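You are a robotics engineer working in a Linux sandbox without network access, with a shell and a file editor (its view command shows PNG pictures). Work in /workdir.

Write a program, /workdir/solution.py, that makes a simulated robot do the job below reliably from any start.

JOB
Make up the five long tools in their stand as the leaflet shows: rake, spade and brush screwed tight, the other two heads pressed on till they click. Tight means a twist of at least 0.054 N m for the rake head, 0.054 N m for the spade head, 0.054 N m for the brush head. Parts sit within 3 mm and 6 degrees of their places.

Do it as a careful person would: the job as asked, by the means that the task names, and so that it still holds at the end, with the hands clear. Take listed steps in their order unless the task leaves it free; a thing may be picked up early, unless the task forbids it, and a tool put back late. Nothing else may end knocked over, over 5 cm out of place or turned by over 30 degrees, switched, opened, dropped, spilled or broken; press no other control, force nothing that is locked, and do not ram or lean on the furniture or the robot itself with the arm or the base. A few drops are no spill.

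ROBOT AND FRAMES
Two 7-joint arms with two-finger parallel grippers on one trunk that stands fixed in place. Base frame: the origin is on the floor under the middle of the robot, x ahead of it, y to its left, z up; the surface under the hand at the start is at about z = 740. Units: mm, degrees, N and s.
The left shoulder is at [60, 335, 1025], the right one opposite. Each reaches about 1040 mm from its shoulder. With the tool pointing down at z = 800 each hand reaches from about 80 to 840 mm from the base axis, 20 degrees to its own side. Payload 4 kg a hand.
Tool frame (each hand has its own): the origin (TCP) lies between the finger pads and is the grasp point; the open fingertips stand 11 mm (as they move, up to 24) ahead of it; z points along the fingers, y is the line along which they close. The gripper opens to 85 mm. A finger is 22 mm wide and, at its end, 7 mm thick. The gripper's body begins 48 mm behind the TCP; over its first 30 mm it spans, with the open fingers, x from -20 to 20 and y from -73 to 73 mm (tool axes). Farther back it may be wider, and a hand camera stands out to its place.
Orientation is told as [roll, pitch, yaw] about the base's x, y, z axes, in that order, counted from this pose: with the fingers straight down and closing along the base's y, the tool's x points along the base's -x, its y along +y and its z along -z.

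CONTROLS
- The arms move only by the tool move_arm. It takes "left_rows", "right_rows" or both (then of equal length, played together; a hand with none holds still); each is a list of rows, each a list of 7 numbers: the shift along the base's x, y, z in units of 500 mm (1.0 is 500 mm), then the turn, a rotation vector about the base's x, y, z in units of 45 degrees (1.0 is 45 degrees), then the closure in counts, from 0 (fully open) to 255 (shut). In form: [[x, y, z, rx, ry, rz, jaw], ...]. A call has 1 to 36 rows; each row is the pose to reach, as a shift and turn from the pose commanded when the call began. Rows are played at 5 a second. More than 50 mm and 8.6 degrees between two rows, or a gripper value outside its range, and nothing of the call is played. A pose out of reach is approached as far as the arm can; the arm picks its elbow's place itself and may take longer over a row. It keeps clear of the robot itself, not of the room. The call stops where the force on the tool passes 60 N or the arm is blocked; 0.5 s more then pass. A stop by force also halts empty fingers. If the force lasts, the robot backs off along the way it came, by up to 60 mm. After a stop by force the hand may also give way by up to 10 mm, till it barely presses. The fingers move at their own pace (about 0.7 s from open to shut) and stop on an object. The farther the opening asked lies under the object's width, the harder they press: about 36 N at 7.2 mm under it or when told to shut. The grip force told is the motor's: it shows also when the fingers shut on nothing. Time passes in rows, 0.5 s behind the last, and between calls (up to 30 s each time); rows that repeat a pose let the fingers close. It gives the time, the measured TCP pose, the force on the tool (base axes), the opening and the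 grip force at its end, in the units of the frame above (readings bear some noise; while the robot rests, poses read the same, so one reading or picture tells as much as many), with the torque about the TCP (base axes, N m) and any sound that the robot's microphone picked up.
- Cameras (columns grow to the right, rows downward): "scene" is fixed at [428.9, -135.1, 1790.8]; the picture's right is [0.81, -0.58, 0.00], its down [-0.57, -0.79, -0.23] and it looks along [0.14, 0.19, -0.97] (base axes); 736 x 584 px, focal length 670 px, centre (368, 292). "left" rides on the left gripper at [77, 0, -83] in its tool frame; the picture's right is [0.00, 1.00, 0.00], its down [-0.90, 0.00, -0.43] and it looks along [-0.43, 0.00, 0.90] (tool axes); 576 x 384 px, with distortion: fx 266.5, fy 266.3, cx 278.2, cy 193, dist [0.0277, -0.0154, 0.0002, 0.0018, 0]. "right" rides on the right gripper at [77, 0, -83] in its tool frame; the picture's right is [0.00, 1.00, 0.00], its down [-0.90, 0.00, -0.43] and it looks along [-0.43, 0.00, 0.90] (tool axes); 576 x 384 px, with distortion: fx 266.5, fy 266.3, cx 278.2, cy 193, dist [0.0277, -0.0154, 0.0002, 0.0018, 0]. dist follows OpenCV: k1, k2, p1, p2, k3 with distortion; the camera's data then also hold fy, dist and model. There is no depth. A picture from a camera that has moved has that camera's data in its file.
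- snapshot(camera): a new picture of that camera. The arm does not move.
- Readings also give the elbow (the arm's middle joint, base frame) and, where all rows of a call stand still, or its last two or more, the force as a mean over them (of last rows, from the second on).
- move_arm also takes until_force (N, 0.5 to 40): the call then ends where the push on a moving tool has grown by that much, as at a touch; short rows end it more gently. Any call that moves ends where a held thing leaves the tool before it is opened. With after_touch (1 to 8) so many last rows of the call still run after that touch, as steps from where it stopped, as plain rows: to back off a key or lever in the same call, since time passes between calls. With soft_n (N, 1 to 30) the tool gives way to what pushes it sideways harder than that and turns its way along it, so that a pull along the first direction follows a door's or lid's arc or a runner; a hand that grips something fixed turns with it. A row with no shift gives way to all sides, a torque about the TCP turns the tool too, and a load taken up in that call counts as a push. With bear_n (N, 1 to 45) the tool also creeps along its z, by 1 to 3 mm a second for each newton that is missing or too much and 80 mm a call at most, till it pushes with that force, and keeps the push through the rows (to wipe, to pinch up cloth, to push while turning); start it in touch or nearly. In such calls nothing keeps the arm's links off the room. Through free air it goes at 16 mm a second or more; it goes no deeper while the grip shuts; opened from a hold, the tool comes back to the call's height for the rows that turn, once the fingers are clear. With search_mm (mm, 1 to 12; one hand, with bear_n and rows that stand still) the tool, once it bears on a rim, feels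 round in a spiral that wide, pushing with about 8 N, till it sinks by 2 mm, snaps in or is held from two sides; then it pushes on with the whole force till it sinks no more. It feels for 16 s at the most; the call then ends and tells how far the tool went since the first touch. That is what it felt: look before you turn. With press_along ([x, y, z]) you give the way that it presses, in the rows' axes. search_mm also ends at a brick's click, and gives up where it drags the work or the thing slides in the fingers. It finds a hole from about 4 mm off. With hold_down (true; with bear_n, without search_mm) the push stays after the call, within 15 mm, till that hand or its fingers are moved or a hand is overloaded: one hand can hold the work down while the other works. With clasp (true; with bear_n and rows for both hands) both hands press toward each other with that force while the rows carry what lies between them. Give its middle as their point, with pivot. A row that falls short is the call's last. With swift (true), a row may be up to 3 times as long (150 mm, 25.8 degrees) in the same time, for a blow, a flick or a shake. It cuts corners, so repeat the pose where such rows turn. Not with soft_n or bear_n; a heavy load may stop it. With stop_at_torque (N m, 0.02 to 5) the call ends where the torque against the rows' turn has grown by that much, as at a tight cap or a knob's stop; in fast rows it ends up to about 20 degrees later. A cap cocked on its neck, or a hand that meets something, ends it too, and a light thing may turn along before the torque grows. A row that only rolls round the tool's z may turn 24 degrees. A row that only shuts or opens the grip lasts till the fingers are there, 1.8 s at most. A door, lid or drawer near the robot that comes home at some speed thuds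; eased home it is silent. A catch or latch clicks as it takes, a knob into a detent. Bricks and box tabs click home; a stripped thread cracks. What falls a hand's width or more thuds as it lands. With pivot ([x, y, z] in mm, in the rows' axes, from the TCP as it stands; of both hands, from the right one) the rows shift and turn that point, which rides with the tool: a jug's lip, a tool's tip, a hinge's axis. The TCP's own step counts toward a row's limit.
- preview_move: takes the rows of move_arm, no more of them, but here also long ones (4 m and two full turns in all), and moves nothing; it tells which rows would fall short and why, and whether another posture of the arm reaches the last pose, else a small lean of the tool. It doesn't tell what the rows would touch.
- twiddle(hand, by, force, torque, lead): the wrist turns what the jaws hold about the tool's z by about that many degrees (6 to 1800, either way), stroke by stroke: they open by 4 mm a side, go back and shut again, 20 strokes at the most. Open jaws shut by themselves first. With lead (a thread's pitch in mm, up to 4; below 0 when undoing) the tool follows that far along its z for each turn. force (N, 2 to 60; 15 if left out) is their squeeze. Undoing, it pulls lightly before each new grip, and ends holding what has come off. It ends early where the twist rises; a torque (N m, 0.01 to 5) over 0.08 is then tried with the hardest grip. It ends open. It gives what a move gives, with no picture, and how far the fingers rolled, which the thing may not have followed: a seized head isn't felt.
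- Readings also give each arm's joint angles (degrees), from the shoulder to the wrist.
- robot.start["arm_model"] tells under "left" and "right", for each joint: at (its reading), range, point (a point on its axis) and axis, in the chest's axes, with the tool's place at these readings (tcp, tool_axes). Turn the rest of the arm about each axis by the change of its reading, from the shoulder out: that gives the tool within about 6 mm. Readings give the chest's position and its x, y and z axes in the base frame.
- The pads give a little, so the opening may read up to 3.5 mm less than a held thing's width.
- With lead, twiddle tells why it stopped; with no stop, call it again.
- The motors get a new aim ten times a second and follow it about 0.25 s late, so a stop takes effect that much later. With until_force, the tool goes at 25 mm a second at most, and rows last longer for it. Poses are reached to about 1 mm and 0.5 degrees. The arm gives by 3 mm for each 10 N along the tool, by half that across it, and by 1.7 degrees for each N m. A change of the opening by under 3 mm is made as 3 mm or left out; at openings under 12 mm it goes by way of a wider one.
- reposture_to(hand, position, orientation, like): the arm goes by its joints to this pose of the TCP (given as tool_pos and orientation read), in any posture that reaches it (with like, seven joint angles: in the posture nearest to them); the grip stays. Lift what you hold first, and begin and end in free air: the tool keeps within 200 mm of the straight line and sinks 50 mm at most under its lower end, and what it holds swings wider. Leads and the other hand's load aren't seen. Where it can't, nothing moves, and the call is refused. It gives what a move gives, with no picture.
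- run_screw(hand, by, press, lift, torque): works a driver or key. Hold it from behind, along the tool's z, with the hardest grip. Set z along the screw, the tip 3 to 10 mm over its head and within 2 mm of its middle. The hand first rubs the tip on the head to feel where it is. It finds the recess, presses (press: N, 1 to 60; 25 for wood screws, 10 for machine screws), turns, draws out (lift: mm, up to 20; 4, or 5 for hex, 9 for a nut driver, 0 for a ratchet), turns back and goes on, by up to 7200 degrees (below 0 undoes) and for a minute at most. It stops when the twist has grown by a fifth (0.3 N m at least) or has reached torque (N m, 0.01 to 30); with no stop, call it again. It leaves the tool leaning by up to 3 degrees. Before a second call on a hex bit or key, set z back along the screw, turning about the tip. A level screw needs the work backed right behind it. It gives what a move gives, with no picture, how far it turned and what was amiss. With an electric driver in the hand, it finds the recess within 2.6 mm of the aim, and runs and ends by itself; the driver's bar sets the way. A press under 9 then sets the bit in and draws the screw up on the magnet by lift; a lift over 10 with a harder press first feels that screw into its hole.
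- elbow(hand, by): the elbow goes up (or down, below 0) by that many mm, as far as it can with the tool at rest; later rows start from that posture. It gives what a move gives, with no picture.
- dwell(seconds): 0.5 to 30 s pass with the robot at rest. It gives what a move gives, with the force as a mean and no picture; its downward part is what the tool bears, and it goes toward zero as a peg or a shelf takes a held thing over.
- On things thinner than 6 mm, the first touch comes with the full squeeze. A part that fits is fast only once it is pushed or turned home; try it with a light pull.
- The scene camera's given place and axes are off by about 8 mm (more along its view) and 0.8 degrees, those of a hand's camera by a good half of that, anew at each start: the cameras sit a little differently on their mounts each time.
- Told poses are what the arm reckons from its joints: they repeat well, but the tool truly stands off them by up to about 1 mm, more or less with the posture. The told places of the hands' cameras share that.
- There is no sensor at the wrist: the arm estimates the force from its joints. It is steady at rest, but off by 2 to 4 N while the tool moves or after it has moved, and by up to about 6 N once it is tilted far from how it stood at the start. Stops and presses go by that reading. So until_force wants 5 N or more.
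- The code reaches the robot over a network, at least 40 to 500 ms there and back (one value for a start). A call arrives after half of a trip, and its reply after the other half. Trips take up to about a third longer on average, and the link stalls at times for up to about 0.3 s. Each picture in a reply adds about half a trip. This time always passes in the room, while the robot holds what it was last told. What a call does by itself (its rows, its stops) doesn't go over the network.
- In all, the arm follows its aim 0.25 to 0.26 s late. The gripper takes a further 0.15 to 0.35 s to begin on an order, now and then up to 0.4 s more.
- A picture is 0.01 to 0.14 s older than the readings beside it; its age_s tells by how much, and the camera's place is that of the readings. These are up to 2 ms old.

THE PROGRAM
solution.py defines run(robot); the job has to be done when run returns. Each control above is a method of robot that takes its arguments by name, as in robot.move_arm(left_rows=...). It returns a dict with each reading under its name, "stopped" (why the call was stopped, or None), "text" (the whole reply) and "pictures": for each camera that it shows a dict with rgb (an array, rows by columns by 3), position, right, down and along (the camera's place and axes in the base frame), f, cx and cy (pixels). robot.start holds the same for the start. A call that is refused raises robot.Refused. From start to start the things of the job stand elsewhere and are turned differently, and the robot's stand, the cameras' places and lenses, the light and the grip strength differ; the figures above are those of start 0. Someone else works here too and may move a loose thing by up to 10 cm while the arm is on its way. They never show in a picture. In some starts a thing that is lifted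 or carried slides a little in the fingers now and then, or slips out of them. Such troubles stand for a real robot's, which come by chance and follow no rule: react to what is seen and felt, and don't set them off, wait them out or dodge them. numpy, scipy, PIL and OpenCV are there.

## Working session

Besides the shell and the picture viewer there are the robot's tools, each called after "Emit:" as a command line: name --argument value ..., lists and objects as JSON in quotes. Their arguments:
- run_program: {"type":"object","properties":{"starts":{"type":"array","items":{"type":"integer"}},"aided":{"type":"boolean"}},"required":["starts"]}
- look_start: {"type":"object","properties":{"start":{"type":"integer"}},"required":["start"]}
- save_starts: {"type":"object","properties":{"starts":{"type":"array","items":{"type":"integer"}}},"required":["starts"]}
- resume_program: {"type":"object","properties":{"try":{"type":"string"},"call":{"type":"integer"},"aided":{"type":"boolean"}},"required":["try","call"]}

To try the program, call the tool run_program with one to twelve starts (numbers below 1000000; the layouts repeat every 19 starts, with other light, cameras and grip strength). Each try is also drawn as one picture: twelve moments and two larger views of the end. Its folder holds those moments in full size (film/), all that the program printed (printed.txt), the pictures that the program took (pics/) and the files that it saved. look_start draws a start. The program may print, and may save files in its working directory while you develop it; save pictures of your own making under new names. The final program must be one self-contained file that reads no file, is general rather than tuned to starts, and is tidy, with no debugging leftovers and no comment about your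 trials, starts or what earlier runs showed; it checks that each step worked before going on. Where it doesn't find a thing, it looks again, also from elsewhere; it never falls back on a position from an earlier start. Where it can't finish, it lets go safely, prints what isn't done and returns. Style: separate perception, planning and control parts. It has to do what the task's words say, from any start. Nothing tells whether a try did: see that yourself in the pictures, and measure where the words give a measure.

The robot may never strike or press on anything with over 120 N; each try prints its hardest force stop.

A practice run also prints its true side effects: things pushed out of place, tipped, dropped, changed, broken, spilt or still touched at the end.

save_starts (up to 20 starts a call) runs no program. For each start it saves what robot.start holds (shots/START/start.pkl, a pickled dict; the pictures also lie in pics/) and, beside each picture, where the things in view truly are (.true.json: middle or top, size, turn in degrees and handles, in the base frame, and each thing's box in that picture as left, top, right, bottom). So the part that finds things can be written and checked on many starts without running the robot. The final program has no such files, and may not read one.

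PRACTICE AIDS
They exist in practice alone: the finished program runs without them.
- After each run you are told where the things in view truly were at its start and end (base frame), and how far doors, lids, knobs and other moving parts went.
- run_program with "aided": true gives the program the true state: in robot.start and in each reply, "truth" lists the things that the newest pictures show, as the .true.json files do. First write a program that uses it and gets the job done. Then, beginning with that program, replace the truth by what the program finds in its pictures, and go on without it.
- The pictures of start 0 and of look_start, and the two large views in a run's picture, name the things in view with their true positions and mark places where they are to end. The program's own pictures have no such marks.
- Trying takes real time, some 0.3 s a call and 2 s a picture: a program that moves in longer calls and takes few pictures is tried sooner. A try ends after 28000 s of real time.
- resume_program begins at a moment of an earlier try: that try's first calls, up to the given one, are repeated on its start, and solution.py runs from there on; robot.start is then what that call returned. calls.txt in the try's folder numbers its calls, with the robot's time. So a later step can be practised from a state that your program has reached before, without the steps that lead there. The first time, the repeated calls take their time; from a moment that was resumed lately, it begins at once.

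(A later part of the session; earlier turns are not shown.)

```bash
cd /workdir/src; cat c2_job.py
```

```text
# ======================================================================================================
# Control: both arms in the workplace
# ======================================================================================================

class Crew:
    """The two arms, of which one works at a time, and what they know of the workplace."""

    def __init__(self, robot):
        self.hands = self.left, self.right = Hand(robot, "left"), Hand(robot, "right")
        self.world, self.busy, self.rests = World(), None, {}
        self.world.wall = max(self.world.wall, self.left.pose.p[1] + 105.0)
        for hand in self.hands:
            poses = [Pose(np.array([440.0, hand.chain.shoulder[1] * share, 1170.0]), tool_axes(0.0))
                     for share in (0.95, 0.8)]
            self.rests[hand] = next(Planner(hand.chain, hand.q, self.world).look(poses))

    def other(self, hand):
        return self.left if hand is self.right else self.right

    def planner(self, hand, world=None):
        other = self.other(hand)
        return Planner(hand.chain, hand.q, world or self.world, arm_blocks(other.chain, self.rests[other]))

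    def best(self, plan_with):
        """The cheaper of the two hands' plans, with the hand in place of the cost, or None."""
        plans = [(plan_with(self.planner(hand)), hand) for hand in self.hands]
        plans = [(plan[0] + 15.0 * (hand is not self.busy), hand, *plan[1:]) for plan, hand in plans if plan]
        return min(plans, key=lambda plan: plan[0])[1:] if plans else None

    def travel(self, hand, postures):
        """Goes through free air to the first of the postures to which there is a way."""
        other = self.other(hand)
        if self.busy is other:
            self.park(other)
        self.busy = hand
        reach = Reach(hand.chain, obstacles(self.world) + arm_blocks(other.chain, other.q), hand.opening, hand.load)
        goals, rest = list(islice(postures, 8)), self.rests[hand]
        ways = chain((stops for q in goals for stops in ([q], [rest, q])),
                     ([via, q] for q in goals[:2] for via in reach.byways(hand.q, q)))
        for stops in ways:
            routes = [reach.route(start, goal) for start, goal in zip([hand.q] + stops, stops)]
            if None not in routes and all(hand.swing(leg) for leg in chain(*routes)):
                return
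        raise NoWay(f"the {hand.side} arm found no way")

    def park(self, hand):
        self.travel(hand, [self.rests[hand]])
        self.busy = None

    def look(self, poses, hand=None):
        """A picture from the first of the poses that the hand, or else either hand, can get to."""
        if hand is None:
            hands = sorted(self.hands, key=lambda hand: hand is not self.busy)
            hand = next((hand for hand in hands if any(True for _ in self.planner(hand).look(poses))), hands[0])
        self.travel(hand, self.planner(hand).look(poses))
        hand.open(85.0)
        return hand.picture()

    def looks(self, pose_lists, hand=None):
        """A picture for each list of poses, as far as they can be got to."""
        pictures = []
        for poses in pose_lists:
            with suppress(NoWay):
                pictures.append(self.look(poses, hand))
        return pictures

    # ---- finding things

    def look_round(self, turn_number=0):
        """Each hand's pictures of the mat from above; every other time from other spots."""
        near, far, middle, wide = [(480.0, 720.0, 40.0, 260.0), (550.0, 790.0, -50.0, 230.0),
                                   (440.0, 650.0, 130.0, 250.0)][turn_number % 3]
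        views = {}
        for hand in sorted(self.hands, key=lambda hand: hand is not self.busy):
            outer = min(middle + wide * np.sign(hand.chain.shoulder[1]), self.world.wall - 150.0)
            spots = [(near, outer), (far, outer), (far if hand is self.left else near, middle)]
            views[hand] = self.looks([[look_pose(np.array([x, y, TABLE]), height, 0.0, lean) for height in (350.0, 400.0)
                                       for lean in (STRAIGHT_DOWN, 18.0, 33.0, 10.0, 40.0)] for x, y in spots], hand)
        return views

    def locate_stand(self):
        """Looks round till the stand is found; gives the pictures."""
        for turn_number in range(3):
            views = self.look_round(turn_number)
            stand = find_stand(views[self.left] + views[self.right])
            if stand is not None:
                self.world.stand = stand
                return views
        raise Mishap("the stand is nowhere to be seen")

    def survey(self):
        """Finds the stand, the cameras' true places, the bounds of the workplace and the parts."""
        for hand in self.hands:
            hand.correct(np.zeros(9))
            self.park(hand)
        views, seen = self.locate_stand(), {}
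        pictures = views[self.left] + views[self.right]
        self.world = find_limits(pictures, self.world)
        for hand in sorted(self.hands, key=lambda hand: hand is not self.busy):
            stand, outward = self.world.stand, np.sign(hand.chain.shoulder[1])
            close = self.looks([[look_pose(stand.top, distance, stand.inward + outward * side * share, lean)
                                 for distance in (210.0, 250.0) for share in (1.0, 0.6, 0.0)]
                                for side, lean in ((25.0, 35.0), (0.0, 68.0), (-60.0, 40.0))], hand)
            seen[hand] = calibrate(views[hand] + close, stand)
            if seen[hand] is None:
                raise Mishap(f"the {hand.side} camera did not get a good view of the stand")
        if np.linalg.norm(seen[self.left][1].top - seen[self.right][1].top) > 12.0:
            raise Mishap("the two cameras do not agree on the stand")
        self.world.stand = mean_stand([stand for _, stand in seen.values()])
        for hand, (fix, stand) in seen.items():
            hand.correct(np.r_[fix, self.world.stand.top - stand.top])
            for picture in views[hand]:
                picture.correct(hand.fix)
        self.world = find_limits(pictures, self.world)
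        self.locate_parts(pictures, fallen=False)

    def locate_parts(self, pictures, fallen):
        """Finds the parts that are not in the stand: doubtful ones from close by, missing ones from elsewhere."""
        wanted = [kind for panel in LEAFLET for kind, slot in panel if (kind.role, slot) not in self.world.fitted]
        visited, turn_numbers = [np.zeros(3)], [1, 2]
        while True:
            found, count = find_parts(pictures, self.world, wanted, fallen), len(pictures)
            self.world.loose = [part for _, part in found]
            for quality, part in found:
                new = len(visited) < 12 and np.linalg.norm(visited - part.middle, axis=1).min() > 50.0
                if new and (quality < CLEAR or part.raised):
                    visited.append(part.middle)
                    pictures = pictures + self.looks(close_looks(part))
            if len(pictures) == count:
                if len(found) == len(wanted) or not turn_numbers:
                    return
                pictures = sum(self.look_round(turn_numbers.pop(0)).values(), pictures)

    def measure(self, picture, kind, slot):
        """How far above its home in the stand a part is, or None if the picture does not show it there."""
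        stand = refit_stand([picture], self.world)
        if stand is None:
            return None
        self.world.stand = stand
        quality, height = refit_seated(picture, self.world, kind, slot)
        return height if quality > FAINT and -3.0 < height < 8.0 else None

    def inspect(self, kind, slot, hand=None):
        """Looks at a part's place in the stand, from a second side if need be; gives what `measure` gives."""
        for side in (0.0, 25.0):
            poses = [inspection(self.world.stand, slot, distance, side * way, lean)
                     for distance in (235.0, 270.0) for way in (1, -1) for lean in (62.0, 54.0, 70.0)]
            height = self.measure(self.look(poses, hand), kind, slot)
            if height is not None:
                self.world.fitted.add((kind.role, slot))
                return height
        self.world.fitted.discard((kind.role, slot))
        return None

    # ---- taking and putting down

    def pick(self, part, hand, grasp, posture):
        """Has a close look at a part and lifts it; tells whether it did, or found it lying otherwise than planned for."""
        name = part.kind.name
        hand.open(grasp.opening)
        self.travel(hand, [posture])
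        quality, seen = refit_loose(hand.picture(), self.world, part)
        if quality < FAINT:
            raise Mishap(f"the {name} is not where it was")
        self.world.loose = self.world.without(part).loose + [seen]
        grasp = grasp_of(seen, grasp.style)
        if abs(seen.axis @ part.axis) < 0.9 or self.planner(hand).pick(seen, grasp, 1.0) is None:
            return False
        hand.go(grasp.hover)
        if self.reach_for(hand, grasp):
            hand.shut()
            if hand.holds(grasp.width):
                hand.load = grasp.held
                hand.go(grasp.lifted, step=12.0)
                if hand.holds(grasp.width):
                    self.world = self.world.without(seen)
                    return True
        self.world.missed.append((part.kind, grasp.style.side, grasp.style.lean))
        self.set_down(hand, grasp)
        raise Mishap(f"the fingers did not get the {name} as they should")

    @staticmethod
    def reach_for(hand, grasp):
        """Brings the open fingers gently round a part; tells whether they got there."""
        near = grasp.pose.shifted(-30.0 * grasp.pose.R[:, 2])
        for _ in range(2):
            hand.go(near, step=15.0)
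            hand.trim(near)
            hand.line(hand.aim.shifted(grasp.pose.p - near.p), step=5.0, until_force=9.0)
            if np.linalg.norm(hand.pose.p - grasp.pose.p) < 3.0:
                return True
        hand.go(near, step=15.0)
        return False

    def check_hold(self, hand):
        """Sees how the held part sits in the fingers; gives the picture less what the part hides."""
        picture, kind = hand.picture(), hand.load.kind
        quality, held = refit_held(picture, hand.load)
        if not hand.holds(kind.width) or quality < FAIR:
            raise Mishap(f"the {kind.name} has slipped")
        hand.load = held
        return picture.behind(corners_of([held.carried_to(picture.tool)]))

    def set_down(self, hand, grasp):
        """Lowers what the hand holds to the table, lets go and backs off."""
        if not hand.empty and hand.pose.p[2] > grasp.pose.p[2] + 2.0:
            hand.line(grasp.pose, step=4.0, until_force=8.0)
        hand.open(max(grasp.opening, hand.width + 8.0))
        hand.go(grasp.hover, step=15.0)

    def put_down(self, hand, suits):
        """Lays the held part on a free spot, if possible on one that suits."""
        spots = partial(self.planner(hand).put_down, hand.load, hand.width)
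        for part, grasp, posture in islice(chain(spots(suits), spots(lambda part: True)), 5):
            with suppress(NoWay):
                self.travel(hand, [posture])
                if hand.empty:
                    raise Mishap(f"the {part.kind.name} has slipped out")
                self.set_down(hand, grasp)
                self.world.loose.append(part)
                return
        raise Mishap("the part could not be put down")


# ======================================================================================================
# Control: the job
# ======================================================================================================

THREAD, TIGHT = 4 * 360.0, 0.054     # how far a head turns before it seats, and the twist asked for (N m)
SURE = 3                             # the torque reading is noisy: by so many, firm strokes must outnumber slack ones
FEELING = [(0, 0), (-1, 0), (1, 0), (0, 1), (0, -1), (-2, 0), (2, 0)]


class Job(Crew):
    def __init__(self, robot):
        super().__init__(robot)
        self.step, self.done, self.fastened, self.turned, self.upset = None, set(), set(), 0.0, False

    def run(self):
        try:
            self.persist(self.survey, self.let_go, 4)
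            with suppress(GivenUp):
                self.persist(self.clear_the_way, self.take_stock, 4)
            for panel in LEAFLET:
                self.persist(partial(self.work_through, panel), self.take_stock, 12)
        except GivenUp:
            print("Giving up.")
        finally:
            self.finish()

    def persist(self, action, recover, tries):
        """Does something; after each mishap it recovers and goes on, unless the same one keeps coming back."""
        setbacks = []
        while len(setbacks) < tries and setbacks[-4:] != setbacks[-1:] * 4 or not setbacks:
            try:
                if self.upset:
                    recover()
                    self.upset = False
                return action()
            except Mishap as mishap:
                print(f"Setback: {mishap}.")
                setbacks.append(str(mishap))
                self.upset = True
        raise GivenUp

    def let_go(self):
        """Gets the working hand empty and out into free air."""
        hand = self.busy
        if hand is None:
            return
        reach = Reach(hand.chain, obstacles(self.world), hand.opening, hand.load)
        if not hand.empty:
            if reach.hand_room([hand.pose]) < 5.0:
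                hand.go(hand.aim.shifted(45.0 * Z), step=10.0)
            self.put_down(hand, self.fits_later)
        else:
            hand.open(max(hand.width, SCREW_OPENING))
            if reach.hand_room([hand.pose]) < 10.0:
                hand.go(hand.aim.shifted(-55.0 * hand.aim.R[:, 2]), step=15.0)

    def take_stock(self):
        self.let_go()
        pictures = sum(self.locate_stand().values(), [])
        self.world.stand = refit_stand(pictures, self.world) or self.world.stand
        if self.step is not None:
            self.inspect(*self.step)
        self.locate_parts(pictures, fallen=True)

    def finish(self):
        for action in (self.let_go, self.drop_load, *(partial(self.park, hand) for hand in self.hands)):
            with suppress(Mishap):
                action()
        missing = [f"the {kind.name} at the {COLOURS[slot]} dot" for panel in LEAFLET for kind, slot in panel
                   if (kind, slot) not in self.done]
        print("Not done: " + ", ".join(missing) + "." if missing else "All five tools are made up.")

    def drop_load(self):
        """As a last resort, sets a held part down on whatever is below it."""
        hand = self.busy
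        if hand is not None and not hand.empty:
            while hand.pose.p[2] > TABLE + 25.0 and not hand.sink(min(hand.pose.p[2] - TABLE - 20.0, 150.0), 8.0, 5.0):
                if hand.aim is hand.pose:
                    break
            hand.open(40.0)
            hand.go(hand.aim.shifted(-55.0 * hand.aim.R[:, 2]), step=15.0)

    # ---- the order of work

    def fits_later(self, part):
        """Whether a part could be fitted from where it is when its turn comes."""
        number = next(n for n, panel in enumerate(LEAFLET) if part.kind in dict(panel))
        slot = 2 if part.kind is FERRULE else part.kind.slot
        left = [other for other in self.world.loose if any(other.kind in dict(panel) for panel in LEAFLET[number + 1:])]
        handles = {("handle", other) for other in SLOTS if other != slot or number > 0}
        later = replace(self.world, loose=left + [part], fitted=self.world.fitted | handles)
        return any(self.planner(hand, later).pick_and_fit(part, slot) for hand in self.hands)

    def move_one_of(self, parts):
        """Brings one of the parts to a better spot; tells whether a hand could get at any."""
        for part in parts:
            plan = self.best(lambda planner: planner.pick_to_move(part))
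            if plan is not None:
                if self.pick(part, *plan):
                    self.put_down(plan[0], self.fits_later)
                return True
        return False

    def clear_the_way(self):
        """Brings out the parts that would be out of reach once the handles stand."""
        awkward = [part for part in self.world.loose if not self.fits_later(part)]
        while self.move_one_of(awkward):
            awkward = [part for part in awkward if part in self.world.loose]

    def work_through(self, panel):
        """Does the steps of one panel of the leaflet, in whichever order their parts can be got at."""
        for _ in range(3 * len(panel)):
            steps = [step for step in panel if step not in self.done]
            if not steps:
                return
            if not any(self.make_up(*step) for step in steps):
                parts = [part for part in self.world.loose if part.kind in dict(steps)]
                if not parts:
                    raise Mishap(f"the {steps[0][0].name} is nowhere to be seen")
                hindering = sorted(self.world.loose, key=lambda other: gap_between(other, parts[0]))[1:2]
                if not self.move_one_of(parts + hindering):
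                    raise Mishap(f"no hand can get at the {parts[0].kind.name}")
        raise Mishap("the work is not getting on")

    def make_up(self, kind, slot):
        """Does one step of the leaflet; tells whether there was a way to."""
        if (kind.role, slot) not in self.world.fitted:
            hole = self.world.stand.hole(slot)
            parts = sorted((p for p in self.world.loose if p.kind is kind), key=lambda p: np.linalg.norm(p.middle - hole))
            plans = ((part, self.best(lambda planner: planner.pick_and_fit(part, slot))) for part in parts)
            part, plan = next(((part, plan) for part, plan in plans if plan is not None), (None, None))
            if plan is None:
                return False
            self.step = None
            if not self.pick(part, *plan):
                return True
            self.step, self.turned = (kind, slot), 0.0
            self.fit(plan[0], kind, slot)
        self.step = kind, slot
        if kind.role == "head" and kind not in self.fastened and (self.screw if kind.screwed else self.press)(kind):
            self.fastened.add(kind)
        height = self.inspect(kind, slot)
        if height is None or height > (2.0 if kind.role == "head" and kind not in self.fastened else 4.5):
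            self.fastened.discard(kind)
            raise Mishap(f"the {kind.name} is not home")
        self.done.add(self.step)
        return True

    # ---- fitting

    def fit(self, hand, kind, slot):
        """Takes the held part to the stand and puts it in; if it does not go in, measures anew."""
        self.check_hold(hand)
        for aside in (0.0, 25.0, -25.0, 0.0):
            fitting = self.sight(hand, kind, slot, aside)
            if fitting is not None and self.lower(hand, kind, fitting):
                hand.open(kind.width + 10.0)
                self.world.fitted.add((kind.role, slot))
                hand.go(hand.aim.shifted(fitting.withdrawn.p - fitting.home.p), step=15.0)
                return
        raise Mishap(f"the {kind.name} did not go in")

    def sight(self, hand, kind, slot, aside):
        """Measures the held part and the stand in one picture. Gives the way in, or None if the stand is not
        where it was or the part has slid so far that the way has to be planned anew."""
        planned, plan = hand.load, self.planner(hand).fit(hand.load, slot, aside)
        if plan is None:
            raise Mishap(f"the {kind.name} cannot be fitted as it is held")
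        self.travel(hand, plan[2])
        picture = self.check_hold(hand)
        stand = refit_stand([picture], self.world)
        self.world.stand = stand or recover_stand(picture, self.world) or self.world.stand
        if stand is None or np.linalg.norm(planned.pose.way_to(hand.load.pose), axis=1).max() > 10.0:
            return None
        return Fitting.of(hand.load, stand.seated(kind, slot), plan[1].swing)

    def lower(self, hand, kind, fitting):
        """Feels the part down into or onto its place, at spots round the one that was seen; tells whether it went.
        It is in when it has gone well below the rim, whose height is taken cautiously until it has been felt."""
        depth, force, needed, pitch = {"handle": (14.0, 8.0, 7.0, 1.7), "ferrule": (22.0, 8.0, 15.0, 1.5),
                                       "head": (24.0, 13.0, 4.0, 2.4)}[kind.role]
        home, spots, felt = fitting.home.p[2], list(FEELING), {}
        rim = home + fitting.drop - 1.4
        hand.go(fitting.approach, step=15.0, turn_step=5.0)
        hand.go(fitting.entry, step=15.0)
        while spots:
            back, aside = spot = spots.pop(0)
            above = fitting.above.shifted(pitch * (back * fitting.away + aside * np.cross(Z, fitting.away)))
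            hand.go(above, step=10.0)
            hand.trim(above)
            hand.sink(6.0 + depth, force)
            if not hand.holds(kind.width):
                raise Mishap(f"the {kind.name} has slipped")
            felt[spot] = hand.pose.p[2]
            rim = np.clip(felt[spot], rim, home + fitting.drop + 1.5)
            deep = [spot for spot, height in felt.items() if home - 2.0 < height < rim - needed]
            if spot in deep:
                if kind.role != "head":
                    hand.sink(hand.pose.p[2] - home + 2.0, 10.0, step=5.0)
                hand.rest(1.0)
                return True
            spots = deep[:1] + spots
            hand.go(hand.aim.shifted((above.p[2] - hand.aim.p[2]) * Z), step=10.0)
        hand.go(fitting.entry)
        hand.go(fitting.approach)
        return False

    def come_to(self, head, plan_with):
        """Brings a hand before a head on its stud and has a look. Gives the hand, its plan and the head's home."""
        plan = self.best(plan_with)
        if plan is None:
            raise Mishap(f"no hand can get at the {head.name} on its handle")
        hand, move, postures = plan
        self.travel(hand, postures)
        hand.open(85.0)
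        if self.measure(hand.picture(), head, head.slot) is None and self.inspect(head, head.slot, hand) is None:
            raise Mishap(f"the {head.name} is not on its stud")
        self.travel(hand, postures)
        return hand, replace(move, axis=self.world.stand.seated(head, head.slot).pose.p)

    def press(self, head):
        """Presses a head on with the side of the shut fingers; tells whether it clicked."""
        hand, press = self.come_to(head, lambda planner: planner.pressing(head))
        hand.shut()
        hand.go(press.entry, step=15.0, turn_step=5.0)
        hand.go(press.over, step=15.0)
        clicks = hand.clicks
        for force in (28.0, 38.0):
            if hand.clicks == clicks:
                hand.sink(15.0 + 1.3 * force, force, step=3.0)
                hand.go(press.over, step=10.0)
        hand.go(press.entry, step=15.0)
        return hand.clicks > clicks

    def screw(self, head):
        """Turns a head stroke by stroke till it resists with the twist that is asked for."""
        hand, stroke = self.come_to(head, lambda planner: planner.screwing(head))
        hand.open(SCREW_OPENING)
        hand.go(stroke.entry, step=15.0, turn_step=5.0)
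        hand.go(stroke.at(0.5), step=12.0)
        hand.follow((SCREW_OPENING, stroke.through(0.5, 0.0)))
        forth, back = (0.0, stroke.through(0.0, 1.0)), (SCREW_OPENING, stroke.through(1.0, 0.0))
        firm, limit = 0, max(self.turned, THREAD) + 900.0
        while True:
            self.turned += stroke.angle
            if self.turned <= THREAD and self.turned % 360 > stroke.angle:
                hand.follow(forth, back)
                continue
            hand.follow(forth)
            gripped, twist = hand.holds(head.width), hand.twist_about(stroke.axis)
            hand.open(SCREW_OPENING)
            twist -= hand.twist_about(stroke.axis)
            note("twist", head.name, self.turned, round(twist, 3), gripped)
            firm = firm + 1 if twist > TIGHT and self.turned > THREAD else max(firm - 1, 0)
            if firm == SURE or not gripped or self.turned > limit:
                break
            hand.follow(back)
        hand.follow((SCREW_OPENING, stroke.through(1.0, 0.5)))
        hand.go(stroke.entry, step=15.0)
        if firm < SURE:
            raise Mishap(f"the {head.name} did not get tight")
        return True


def note(*what):
    pass


def run(robot):
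    Job(robot).run()
```

```bash
cd /workdir/src; cat c1_hand.py a_geom.py b_things.py
```

```text
# ======================================================================================================
# Control: one arm
# ======================================================================================================

class Mishap(Exception):
    """A step did not work out; it may be worth another go."""


class NoWay(Mishap):
    """An arm found no way, and has not moved into anything."""


class GivenUp(Exception):
    """There were too many mishaps."""


def jaw_for(opening):
    return float(np.interp(opening, [0.0, 18.5, 38.5, 85.0], [255.0, 200.0, 140.0, 0.0]))


class Hand:
    """One arm: its orders and its latest readings."""

    def __init__(self, robot, side):
        self.robot, self.side = robot, side
        self.chain = Chain(robot.start["arm_model"][side], np.array(robot.start["chest position"]))
        self.jaw, self.opening, self.load, self.fix, self.clicks = 0.0, 85.0, None, np.zeros(9), 0
        self._read(robot.start)
        self.aim = self.pose

    def _read(self, reply):
        side = self.side
        self.pose = Pose(reply[f"{side}_tool_pos"] + self.fix[6:], from_rpy(reply[f"{side}_orientation"]))
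        self.q = np.array(reply[f"{side}_joint angles"], float)
        self.width = reply[f"{side}_gripper_width"]
        self.force, self.torque = (np.array(reply[f"{side}_{name}"], float) for name in ("wrist_force", "torque"))
        self.clicks += any(sound in str(reply.get("heard")) for sound in ("snap", "click"))
        return reply

    def correct(self, fix):
        """Takes on a correction of the camera and of the arm's told place; see Picture."""
        self.pose, self.aim, self.fix = *(pose.shifted(fix[6:] - self.fix[6:]) for pose in (self.pose, self.aim)), fix

    def _play(self, rows, goal, **options):
        reply = self._read(self.robot.move_arm(**{f"{self.side}_rows": rows}, **options))
        strayed = np.linalg.norm(self.pose.p - goal.p) > 3.0
        self.aim = self.pose if reply["stopped"] or strayed else goal
        return reply

    def line(self, goal, step=25.0, turn_step=8.0, **options):
        """Moves straight to a pose; tells whether the call was stopped on the way."""
        shift, twist = self.aim.way_to(goal)
        count = int(np.clip(np.ceil(max(np.linalg.norm(shift) / step, np.linalg.norm(twist) / turn_step)), 1, 36))
        rows = [[*(shift * k / count / 500), *(twist * k / count / 45), self.jaw] for k in range(1, count + 1)]
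        return bool(self._play(rows, goal, **options)["stopped"])

    def go(self, goal, **options):
        """Moves straight to a pose that has to be reached."""
        for _ in range(2):
            if self.line(goal, **options):
                break
            if self.aim is goal:
                return
        raise Mishap(f"the {self.side} hand did not get where it should")

    def follow(self, *legs):
        """Goes through legs in one call. Each is an opening, which is set first, and the poses that come after."""
        rows, pose = [], self.aim
        for opening, poses in legs:
            self.opening, jaw, self.jaw = opening, self.jaw, jaw_for(opening)
            for pose in [pose] * (jaw != self.jaw) + poses + poses[-1:]:
                shift, twist = self.aim.way_to(pose)
                rows.append([*(shift / 500), *(twist / 45), self.jaw])
        if self._play(rows, pose)["stopped"] or np.linalg.norm(self.pose.p - pose.p) > 5.0:
            raise Mishap(f"the {self.side} hand did not get where it should")

    def trim(self, goal):
        """Takes out what is left of the way to a pose, by the readings."""
        for _ in range(3):
            shift, twist = self.pose.way_to(goal)
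            if np.linalg.norm(shift) < 0.7 and np.linalg.norm(twist) < 0.7:
                return
            self.go(Pose(self.aim.p + shift, goal.R @ self.pose.R.T @ self.aim.R))

    def sink(self, depth, force, step=3.0):
        """Goes down till it meets that force; tells whether it did."""
        return self.line(self.aim.shifted(-depth * Z), step=step, until_force=force)

    def open(self, opening):
        self.opening, self.load = opening, None
        self._set_jaw(jaw_for(opening))

    def shut(self):
        self._set_jaw(jaw_for(0.0))
        self.opening = self.width

    def _set_jaw(self, jaw):
        if jaw != self.jaw:
            self.jaw = jaw
            self._play([[0.0] * 6 + [jaw]], self.aim)

    @property
    def empty(self):
        return self.load is None or self.width < 2.0

    def holds(self, width):
        return 0.73 * width < self.width < width + 2.5

    def rest(self, seconds=0.5):
        self._read(self.robot.dwell(seconds=seconds))

    def twist_about(self, axis):
        """The torque that the hand reads about an upright axis through a point, in N m."""
        self.rest()
        return self.torque[2] + np.cross(self.pose.p - axis, self.force)[2] / 1000

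    def swing(self, q):
        """Goes by the joints to a posture; tells whether the robot agreed to."""
        self.aim = Pose(*self.chain.forward(q)[:2])
        try:
            reply = self.robot.reposture_to(hand=self.side, position=(self.aim.p - self.fix[6:]).tolist(),
                                            orientation=to_rpy(self.aim.R).tolist(), like=q.tolist())
        except self.robot.Refused:
            self.aim = self.pose
            return False
        if self._read(reply)["stopped"] or np.linalg.norm(self.pose.p - self.aim.p) > 5.0:
            self.aim = self.pose
            raise Mishap(f"the {self.side} arm was stopped on its way")
        return True

    def picture(self):
        self.rest()
        data = self.robot.snapshot(camera=self.side)["pictures"][self.side]
        return Picture(data, self.pose.shifted(-self.fix[6:]), self.width, self.fix)
"""Makes up the five long tools in their stand: handles, ferrules, screw-on heads, press-on heads.

The file has four parts: geometry and the parts' sizes, perception, planning, and control.
Lengths are in mm, angles in degrees, forces in N, all in the robot's base frame unless said otherwise.
"""
import warnings
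from contextlib import suppress
from copy import copy
from dataclasses import dataclass, field, replace
from functools import lru_cache, partial
from itertools import chain, islice

import cv2
import numpy as np
from scipy import ndimage
from scipy.optimize import least_squares, linear_sum_assignment
from scipy.spatial.transform import Rotation

# ======================================================================================================
# Geometry
# ======================================================================================================

X, Y, Z = np.eye(3)
FINGERS_DOWN = np.diag([-1.0, 1.0, -1.0])


def unit(v):
    v = np.asarray(v, float)
    return v / np.linalg.norm(v, axis=-1, keepdims=True)


def heading(deg):
    return np.array([np.cos(np.radians(deg)), np.sin(np.radians(deg)), 0.0])


def bearing(v):
    return float(np.degrees(np.arctan2(v[1], v[0])))


def wrap(deg):
    return (deg + 180.0) % 360.0 - 180.0


def turn(axis, deg):
    return Rotation.from_rotvec(np.radians(deg) * unit(axis)).as_matrix()


def from_rpy(rpy):
    return Rotation.from_euler("xyz", rpy, degrees=True).as_matrix() @ FINGERS_DOWN


def to_rpy(R):
    with warnings.catch_warnings(action="ignore"):  # a level tool has many equally good sets of angles
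        return Rotation.from_matrix(R @ FINGERS_DOWN).as_euler("xyz", degrees=True)


def tool_axes(camera_side, lean=0.0, roll=0.0):
    """Fingers down with the camera towards the bearing `camera_side`; `lean` swings the fingers that way too."""
    return from_rpy([0.0, lean, camera_side + 180.0]) @ turn(X, roll)


@dataclass(frozen=True, eq=False)
class Pose:
    p: np.ndarray
    R: np.ndarray

    def shifted(self, d):
        return Pose(self.p + d, self.R)

    def turned(self, R, about=None):
        about = self.p if about is None else about
        return Pose(about + R @ (self.p - about), R @ self.R)

    def world(self, local):
        return self.p + np.asarray(local, float) @ self.R.T

    def local(self, world):
        return (np.asarray(world, float) - self.p) @ self.R

    def way_to(self, other):
        """The shift and the rotation vector (degrees) that lead to the other pose."""
        return other.p - self.p, Rotation.from_matrix(other.R @ self.R.T).as_rotvec(degrees=True)


# ======================================================================================================
# The kit, and what is known of the workplace
# ======================================================================================================

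COLOURS = ("red", "yellow", "green", "blue", "white")
SLOTS = range(5)
TABLE = 740.0
STAND_HALF, STAND_HEIGHT = np.array([147.0, 40.0]), 42.0
HOLE_PITCH, HOLE_ROW, HOLE_SIDE, HOLE_DEPTH, DOT_ROW, DOT_RADIUS = 55.0, 8.0, 16.7, 32.0, -20.0, 8.0
GRIP_LENGTH, SHAFT_END, SHAFT_RADIUS, STUD_RADIUS = 80.0, 150.0, 4.0, 2.5
SOCKET_LENGTH, SOCKET_RADIUS = 14.0, 6.75
LEAFLET_HALF, LEAFLET_LENGTH, LEAFLET_SLOPE = 210.0, 345.0, 51.0


@dataclass(frozen=True)
class Kind:
    """A sort of part. Lengths along it count from its base: the butt of a handle, the mouth of a head."""
    name: str
    role: str
    slot: int
    length: float
    width: float        # across the fingers, where it is gripped
    hold: float         # how far along it the fingers may reach
    bulk: tuple         # the greatest half width and half thickness
    rest: tuple         # height of the base and slope of the axis as it lies on the table
    screwed: bool = False


HANDLES = [Kind(f"{colour} handle", "handle", slot, 160.0, 16.0, 77.0, (8.0, 8.0), (8.0, 0.0))
           for slot, colour in enumerate(COLOURS)]
FERRULE = Kind("ferrule", "ferrule", -1, 15.0, 16.0, 19.0, (8.0, 8.0), (8.0, 0.0))
RAKE = Kind("rake", "head", 0, 44.0, 13.5, 15.5, (14.0, 6.75), (9.3, -11.0), screwed=True)
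SPADE = Kind("spade", "head", 1, 52.0, 13.5, 15.5, (12.0, 6.75), (8.9, -9.0), screwed=True)
BRUSH = Kind("brush", "head", 2, 40.0, 13.5, 15.5, (7.5, 7.5), (6.75, 1.0), screwed=True)
TAMPER = Kind("tamper", "head", 3, 42.0, 13.5, 15.5, (13.5, 13.5), (7.9, 7.5))
WIPER = Kind("wiper", "head", 4, 46.0, 13.5, 15.5, (14.0, 8.0), (8.0, 0.0))
HEADS = [RAKE, SPADE, BRUSH, TAMPER, WIPER]
# The leaflet's panels, as lists of (kind of part, its slot in the stand).
LEAFLET = [list(zip(HANDLES, SLOTS)), [(FERRULE, slot) for slot in SLOTS],
           [(head, head.slot) for head in HEADS[:3]], [(head, head.slot) for head in HEADS[3:]]]


@dataclass(frozen=True, eq=False)
class Part:
    """A part and its frame: the origin is its base, z its axis, y the way in which it is widest."""
    kind: Kind
    pose: Pose

    @staticmethod
    def lying(kind, middle, direction):
        height, slope = kind.rest
        R = turn(Z, direction) @ turn(Y, 90.0 - slope)
        base = np.array([*middle[:2], 0.0]) - R[:, 2] * kind.length / 2
        return Part(kind, Pose(np.array([*base[:2], TABLE + height]), R))

    @staticmethod
    def standing(kind, base, facing=0.0):
        return Part(kind, Pose(np.asarray(base, float), turn(Z, facing)))

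    @property
    def axis(self):
        return self.pose.R[:, 2]

    @property
    def slope(self):
        return np.degrees(np.arcsin(np.clip(self.axis[2], -1.0, 1.0)))

    @property
    def steep(self):
        """Whether it is a short part that stands on one of its ends."""
        return abs(self.slope) > 45.0 and self.kind.role != "handle"

    @property
    def raised(self):
        """Whether it leans, is on its head or edge, or lies on something, as it may after a fall."""
        return self.middle[2] > TABLE + 15.0 or self.on_edge

    @property
    def on_edge(self):
        return self.kind is WIPER and abs(self.pose.R[2, 1]) > 0.7

    @property
    def middle(self):
        return self.at(self.kind.length / 2)

    def at(self, length):
        return self.pose.p + length * self.axis

    def rolled(self, deg):
        return Part(self.kind, Pose(self.pose.p, self.pose.R @ turn(Z, deg)))

    def held_by(self, tool):
        """The same part, told in the tool's frame."""
        return Part(self.kind, Pose(tool.local(self.pose.p), tool.R.T @ self.pose.R))

    def carried_to(self, tool):
        """A part told in the tool's frame, now in the base frame."""
        return Part(self.kind, Pose(tool.world(self.pose.p), tool.R @ self.pose.R))


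@dataclass(frozen=True, eq=False)
class Stand:
    """The middle of the stand's top, and the bearing from its red end to its white end."""
    top: np.ndarray
    yaw: float

    @property
    def pose(self):
        return Pose(self.top, turn(Z, self.yaw))

    @property
    def inward(self):
        """The bearing, square to the row of holes, that leads away from the robot."""
        return wrap(2 * (self.yaw + 90.0)) / 2

    def is_under(self, points, margin=0.0):
        return (np.abs(self.pose.local(points)[..., :2]) < STAND_HALF + margin).all(axis=-1)

    def hole(self, slot):
        return self.pose.world([(slot - 2) * HOLE_PITCH, HOLE_ROW, 0.0])

    def dot(self, slot):
        return self.pose.world([(slot - 2) * HOLE_PITCH, DOT_ROW, 0.6])

    def seated(self, kind, slot):
        """A part as it sits when it is home."""
        height = {"handle": 0.0, "ferrule": GRIP_LENGTH, "head": SHAFT_END}[kind.role] - HOLE_DEPTH
        return Part.standing(kind, self.hole(slot) + height * Z, self.inward)


@dataclass
class World:
    """What is known of the workplace. The first values are cautious limits that hold until it has been seen."""
    front: float = 300.0        # x of the table's edge
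    wall: float = 470.0         # y of the wall on the left
    border: float = -450.0      # y where the neighbour's mat begins
    leaflet: tuple = (np.array([760.0, 0.0]), 0.0, 600.0)   # middle of its foot, bearing of its lean, half width
    stand: Stand = None
    loose: list = field(default_factory=list)
    fitted: set = field(default_factory=set)                # (role, slot)
    missed: list = field(default_factory=list)              # (kind, side, lean) of each grasp that came to nothing

    def without(self, part):
        return replace(self, loose=[other for other in self.loose if other is not part])

    def in_stand(self):
        kinds = {"handle": HANDLES, "ferrule": [FERRULE] * 5, "head": HEADS}
        return [self.stand.seated(kinds[role][slot], slot) for role, slot in sorted(self.fitted)]
```

```bash
cd /workdir/src; cat s4_parts.py
```

```text
# ======================================================================================================
# Perception: parts on the table, in the hand and in the stand
# ======================================================================================================

FAINT, FAIR, CLEAR = 0.3, 0.35, 0.5  # qualities of a fit: under the first it is none, over the last it is beyond doubt


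def motion(about, shifts, turns):
    """A batch of rigid motions, as a function of points; the turns are rotation vectors in degrees."""
    R = Rotation.from_rotvec(turns, degrees=True).as_matrix()
    return lambda points: (points - about) @ R.transpose(0, 2, 1) + (about + shifts)[:, None]


def fit_part(views, part, about, freedoms, spans, bodies=None, caution=0.0):
    """Moves a part till its outline suits the views, which are (picture, the mat's tone) pairs. Each of the
    freedoms is a shift and a turn about a point, worth about 1 mm. With caution, it moves no farther than the
    views give cause for. Gives (quality from 0 to 1, part)."""
    freedoms, bodies = np.array(freedoms, float), bodies or bodies_at(part)
    size = min(picture.pixel_size(part.middle) for picture, _ in views)
    spacing = max(2.0 * size, np.ptp(np.concatenate([corners for _, corners in bodies]), axis=0).max() / 50)
    outlines = [Outline.of(bodies, picture.eye.p, spacing) for picture, _ in views]

    def moves(offsets):
        return motion(about, *np.hsplit(offsets @ freedoms, 2))

    def quality(offsets):
        good, weight = map(np.hstack, zip(*(o.match(*view, moves(offsets)) for o, view in zip(outlines, views))))
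        return (good * weight).sum(axis=1) / np.maximum(weight.sum(axis=1), 0.5 * outlines[0].weights.sum())

    best = search(lambda offsets: quality(offsets) - caution * np.linalg.norm(offsets, axis=1),
                  spans, [np.clip(2.0 * size, 1.0, 1.5)] * len(spans), 0.2)
    score, nudges = float(quality(best[None])[0]), np.eye(len(spans) + 1, len(spans), -1)
    for _ in range(6):
        gaps, weight = map(np.hstack, zip(*(o.gaps(view[0], moves(best + nudges)) for o, view in zip(outlines, views))))
        slopes, weight = gaps[1:] - gaps[0], weight / (1 + np.square(gaps[0] / 0.6)) / (weight.sum() + 1e-6)
        stiffness = (slopes * weight) @ slopes.T + (caution / 5 + 1e-3) * np.eye(len(spans))
        best = best - np.linalg.solve(stiffness, (slopes * weight) @ gaps[0] + caution / 5 * best).clip(-1.5, 1.5)
    shift, twist = np.split(best @ freedoms, 2)
    pose = part.pose.turned(Rotation.from_rotvec(twist, degrees=True).as_matrix(), about).shifted(shift)
    return score, Part(part.kind, pose)


def slide(direction):
    return [*direction, 0.0, 0.0, 0.0]


def swivel(axis, radius):
    return [0.0, 0.0, 0.0, *np.degrees(axis / radius)]


def table_views(pictures, world, raised=False):
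    """The pictures less what the tools hide and, unless a raised part is sought, the stand; each with the mat's tone."""
    hiding = tool_corners(world) + ([] if raised else [stand_corners(world.stand)])
    return [(picture.behind(hiding, 3.0), picture.grey(world.stand)) for picture in pictures]


def best_views(views, part):
    def merit(view):
        seen = view[0].sample(np.concatenate(corners_of([part]))[None])[1].mean()
        return seen ** 3 / np.linalg.norm(view[0].eye.p - part.middle) ** 2

    views = sorted(views, key=merit, reverse=True)[:3]
    return [view for view in views if merit(view) >= (0.1 if part.raised else 0.35) * merit(views[0])]


def fit_loose(views, part, span):
    """Fits a loose part, which keeps its height and slope."""
    views, along = best_views(views, part), heading(bearing(part.axis))
    if part.kind is FERRULE and part.steep:
        return fit_part(views, part, part.middle, [slide(X), slide(Y)], [span, span])
    freedoms = [slide(along), slide(np.cross(Z, along)), swivel(Z, part.kind.length / 2)]
    quality, part = fit_part(views, part, part.middle, freedoms, [span + part.kind.length / 40, span, 3.0])
    return quality * trust(part), part


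def trust(part):
    """A lying ferrule's plain outline suits much else, too."""
    return 0.8 if part.kind is FERRULE and not part.steep else 1.0


def fit_fallen(views, part):
    """Fits a part that may rest in any way."""
    (x, y, z), kind = part.pose.R.T, part.kind
    freedoms = [slide(z), slide(y), slide(x), swivel(x, kind.length / 2), swivel(y, kind.length / 2), swivel(z, kind.bulk[0])]
    for _ in range(2):
        quality, part = fit_part(best_views(views, part), part, part.middle, freedoms, [1.0, 1.0, 1.0, 1.0, 1.0, 0.0],
                                 caution=0.002)
    return quality, part


def usual_shapes(kind):
    """The ways in which a part rests on the bare table, each over the origin and pointing along x."""
    return [Part.lying(kind, np.zeros(2), 0.0)] + [Part.standing(kind, TABLE * Z)] * (kind is FERRULE)


def fallen_shapes(kind):
    """The other ways in which it may have come to rest: on the stand, leaning on something, or on its head."""
    shapes = [Part(kind, shape.pose.shifted(STAND_HEIGHT * Z)) for shape in usual_shapes(kind)]
    if kind.role == "handle":
        shapes += [Part(kind, Pose((TABLE + 7.5) * Z, turn(Y, 90.0 - slope))) for slope in (12.0, 25.0, 38.0)]
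    elif kind in (BRUSH, TAMPER, WIPER):
        shapes += [Part(kind, Pose((TABLE + kind.length) * Z, turn(Y, 180.0)))]
    if kind is WIPER:
        shapes += [Part(kind, Pose((TABLE + kind.bulk[0]) * Z, turn(Y, 90.0))).rolled(90.0)]
    return shapes


def candidates(views, world, shapes, count):
    """Likely places for each of some shapes, whose gripped ends lie at about one height."""
    materials = sorted({material for shape in shapes for material, _ in bodies_of(shape.kind)})
    greys, level = dict(views), np.mean([corners_of([shape])[0][:, 2].mean() for shape in shapes])

    def maps_of(picture, tones):
        edges = [edginess(shifted(tones, i, j) - shifted(tones, -i, -j)) for i, j in ((1, 0), (1, 1), (0, 1), (-1, 1))]
        colours = [likeness(tones - greys[picture], MATERIALS[material]) for material in materials]
        return edges + colours + [np.full(edges[0].shape, value, np.float32) for value in picture.eye.p]

    maps, highest, known = blend(list(greys), level, maps_of)
    maps[4:-3] = (maps[4:-3] + highest[4:-3]) / 2   # glare can take the colour out of a part in any one picture
    foot, lean, half = world.leaflet
    places = grid(XS, YS, level)
    sheet = Pose(np.array([*foot, 0.0]), turn(Z, lean)).local(places)
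    within = (places[..., :2] > [world.front - 15.0, world.border - 130.0]) & (places[..., :2] < [REACH, world.wall - 5.0])
    allowed = known & within.all(axis=-1) & ((sheet[..., 0] < -4.0) | (np.abs(sheet[..., 1]) > half))
    if level > world.stand.top[2] + 3.0:
        allowed &= world.stand.is_under(places, 25.0)
    busy = cv2.blur(maps[:4].mean(axis=0), (13, 13)) * allowed
    for shape in shapes:
        material, corners = bodies_at(shape)[0]
        anchor = np.array([*corners.mean(axis=0)[:2], level])
        rank = cv2.blur(maps[4 + materials.index(material)], (5, 5)) * busy
        cells = np.argpartition(-rank.ravel(), 3000)[:3000]
        cells = cells[rank.ravel()[cells] > 0.0]
        spots = places.reshape(-1, 3)[cells]
        rays = spots - maps[-3:].reshape(3, -1).T[cells]
        slants = (rays[:, None, :2] / rays[:, None, 2:]).astype(np.float32)
        outline = Outline.of(bodies_at(shape), [0.0, 0.0, 1e4], max(3.0, shape.kind.length / 25))
        layers = [4 + [MATERIALS[m] for m in materials].index(tuple(map(tuple, r))) for r in outline.ranges]
        directions = np.arange(0.0, 360.0, 4.0 if shape.kind.role == "handle" else 12.0)
        directions = directions[:1] if shape.steep and shape.kind is not WIPER else directions

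        def looked_up(layer, points, direction):
            points = ((points - anchor) @ turn(Z, direction).T / CELL).astype(np.float32)
            i, j = np.moveaxis(np.rint(points[:, :2] - (slants * points[:, 2:] if shape.raised else 0.0)).astype(int), -1, 0)
            return maps.take(cells[:, None] + (np.array(layer) * len(XS) + i) * len(YS) + j, mode="clip")

        scores = []
        for direction in directions:
            bins = np.round([(bearing(n) + direction) / 45.0 for n in outline.outward]).astype(int) % 4
            colours = looked_up(layers, outline.inner, direction)
            scores.append((looked_up(bins, outline.points, direction) * (0.3 + 0.7 * colours)).mean(axis=1))
        best = np.max(scores, axis=0)
        for _ in range(count(shape.kind) if len(cells) else 0):
            k = np.argmax(best)
            spin_by = turn(Z, directions[np.argmax(scores, axis=0)[k]])
            yield Part(shape.kind, shape.pose.turned(spin_by, anchor).shifted(spots[k] - anchor))
            best[np.linalg.norm(spots - spots[k], axis=1) < 14.0] = -1.0


def share_out(fits, wanted):
    """One of the (quality, part) fits for each wanted kind, as far as they go, and no two on the same spot."""
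    sites = []      # each holds the fits that are rivals for one spot, the best first
    for quality, part in sorted(fits, key=lambda fit: fit[0], reverse=True):
        if quality > FAINT:
            site = next((site for site in sites if gap_between(part, site[0][1]) < 9.0), None)
            sites.append([(quality, part)]) if site is None else site.append((quality, part))
    table = [[next((fit for fit in site if fit[1].kind is kind), (0.0, None)) for site in sites] for kind in wanted]
    merits = np.reshape([[fit[0] ** 2 for fit in row] for row in table], (len(wanted), len(sites)))
    chosen = linear_sum_assignment(merits, maximize=True)
    return [table[i][j] for i, j in zip(*chosen) if table[i][j][1] is not None]


def find_parts(pictures, world, wanted, fallen):
    """(quality, part) for those of the wanted kinds, one entry for each part, that show. With `fallen`, those
    that are not clearly seen on the bare table are also sought where and how a fall may have left them."""
    if not wanted or not pictures:
        return []
    views, kinds = table_views(pictures, world), list(dict.fromkeys(wanted))
    shapes = [shape for kind in kinds for shape in usual_shapes(kind)]
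    parts = candidates(views, world, shapes, lambda kind: {"handle": 2, "ferrule": 14, "head": 5}[kind.role])
    fits = [fit for fit in (fit_loose(views, part, 3.0) for part in parts) if fit[1].middle[0] > world.front - 8.0]
    sure = [part for quality, part in share_out(fits, wanted) if quality > CLEAR]
    for kind in kinds if fallen else ():
        if sum(part.kind is kind for part in sure) < wanted.count(kind):
            fits += find_fallen([picture.behind(corners_of(sure), 1.0) for picture in pictures], world, kind)
    return share_out(fits, wanted)


def find_fallen(pictures, world, kind):
    """(quality, part) for the likeliest places of a raised part."""
    views = table_views(pictures, world, raised=True)
    fits = [fit_loose(views, part, 3.0) for shape in fallen_shapes(kind) for view in views
            for part in candidates([view], world, [shape], lambda kind: 3 if kind is FERRULE else 2)]
    fits = [fit_fallen(views, part) for _, part in sorted(fits, key=lambda fit: fit[0], reverse=True)[:6]]
    return [(0.9 * quality * trust(part), part) for quality, part in fits]     # with so much freedom, a fit proves less


def gap_between(a, b):
    """The least distance between the axes of two parts."""
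    first, second = (np.linspace(part.at(4.0), part.at(part.kind.length - 4.0), 25) for part in (a, b))
    return np.linalg.norm(first[:, None] - second, axis=-1).min()


def refit_loose(picture, world, part):
    """(quality, part) for a loose part, from close by, where a ferrule also shows whether it stands or lies."""
    views = table_views([picture], world, part.raised)
    if not part.raised and not part.steep:
        part = Part.lying(part.kind, part.middle, bearing(part.axis))
    quality, part = fit_loose(views, part, 7.0)
    if part.kind is FERRULE and not part.raised:
        shapes = [Part.lying(FERRULE, part.middle, direction) for direction in range(0, 180, 30)]
        shapes.append(Part.standing(FERRULE, [*part.middle[:2], TABLE]))
        rival = max((fit_loose(views, shape, 3.0) for shape in shapes), key=lambda fit: fit[0])
        return rival if rival[0] > quality + 0.03 else (quality, part)
    return quality, part


def refit_held(picture, held):
    """(quality, part in the tool's frame) for a held part, which may have slid or swung between the pads.
    In the hand's shade its colours tell nothing, and only a handle is long enough to show how far off it is."""
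    part, (x, y, z), views = held.carried_to(picture.tool), picture.tool.R.T, [(picture, None)]
    upward = np.cross(y, unit(part.middle - picture.eye.p))
    quality, seen = fit_part(views, part, part.middle, [slide(y), slide(upward)], [3.0, 9.0], caution=0.005)
    if part.kind.role == "handle":
        part = Part(part.kind, part.pose.shifted((seen.middle - part.middle) @ y * y))
        bodies = bodies_at(part) + [(COLOURS[part.kind.slot], part.pose.world(box(8.0, 8.0, GRIP_LENGTH, GRIP_LENGTH)))]
        freedoms = [slide(x), slide(z), swivel(y, 70.0), slide(y)]
        quality, seen = fit_part(views, part, part.at(70.0), freedoms, [10.0, 5.0, 6.0, 0.0], bodies, caution=0.01)
    elif part.kind is SPADE:    # its pointed blade lets it lie rolled to one side
        freedoms = [swivel(seen.axis, 12.0), slide(y), slide(upward)]
        quality, seen = fit_part(views, seen, seen.middle, freedoms, [3.0, 1.0, 1.0], caution=0.002)
    return quality, seen.held_by(picture.tool)


def refit_seated(picture, world, kind, slot):
    """(quality, how far above its home) for a part in the stand; a blade may face any way."""
    home = world.stand.seated(kind, slot)
    views, freedoms = [(picture, picture.grey(world.stand))], [slide(Z), slide(home.pose.R[:, 1])]
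    fits = [fit_part(views, Part.standing(kind, home.pose.p, world.stand.inward + facing), home.pose.p, freedoms,
                     [9.0, 2.0], caution=0.005) for facing in (range(0, 180, 20) if kind in (RAKE, SPADE) else [0])]
    quality, part = max(fits, key=lambda fit: fit[0])
    return quality, part.pose.p[2] - home.pose.p[2]
```

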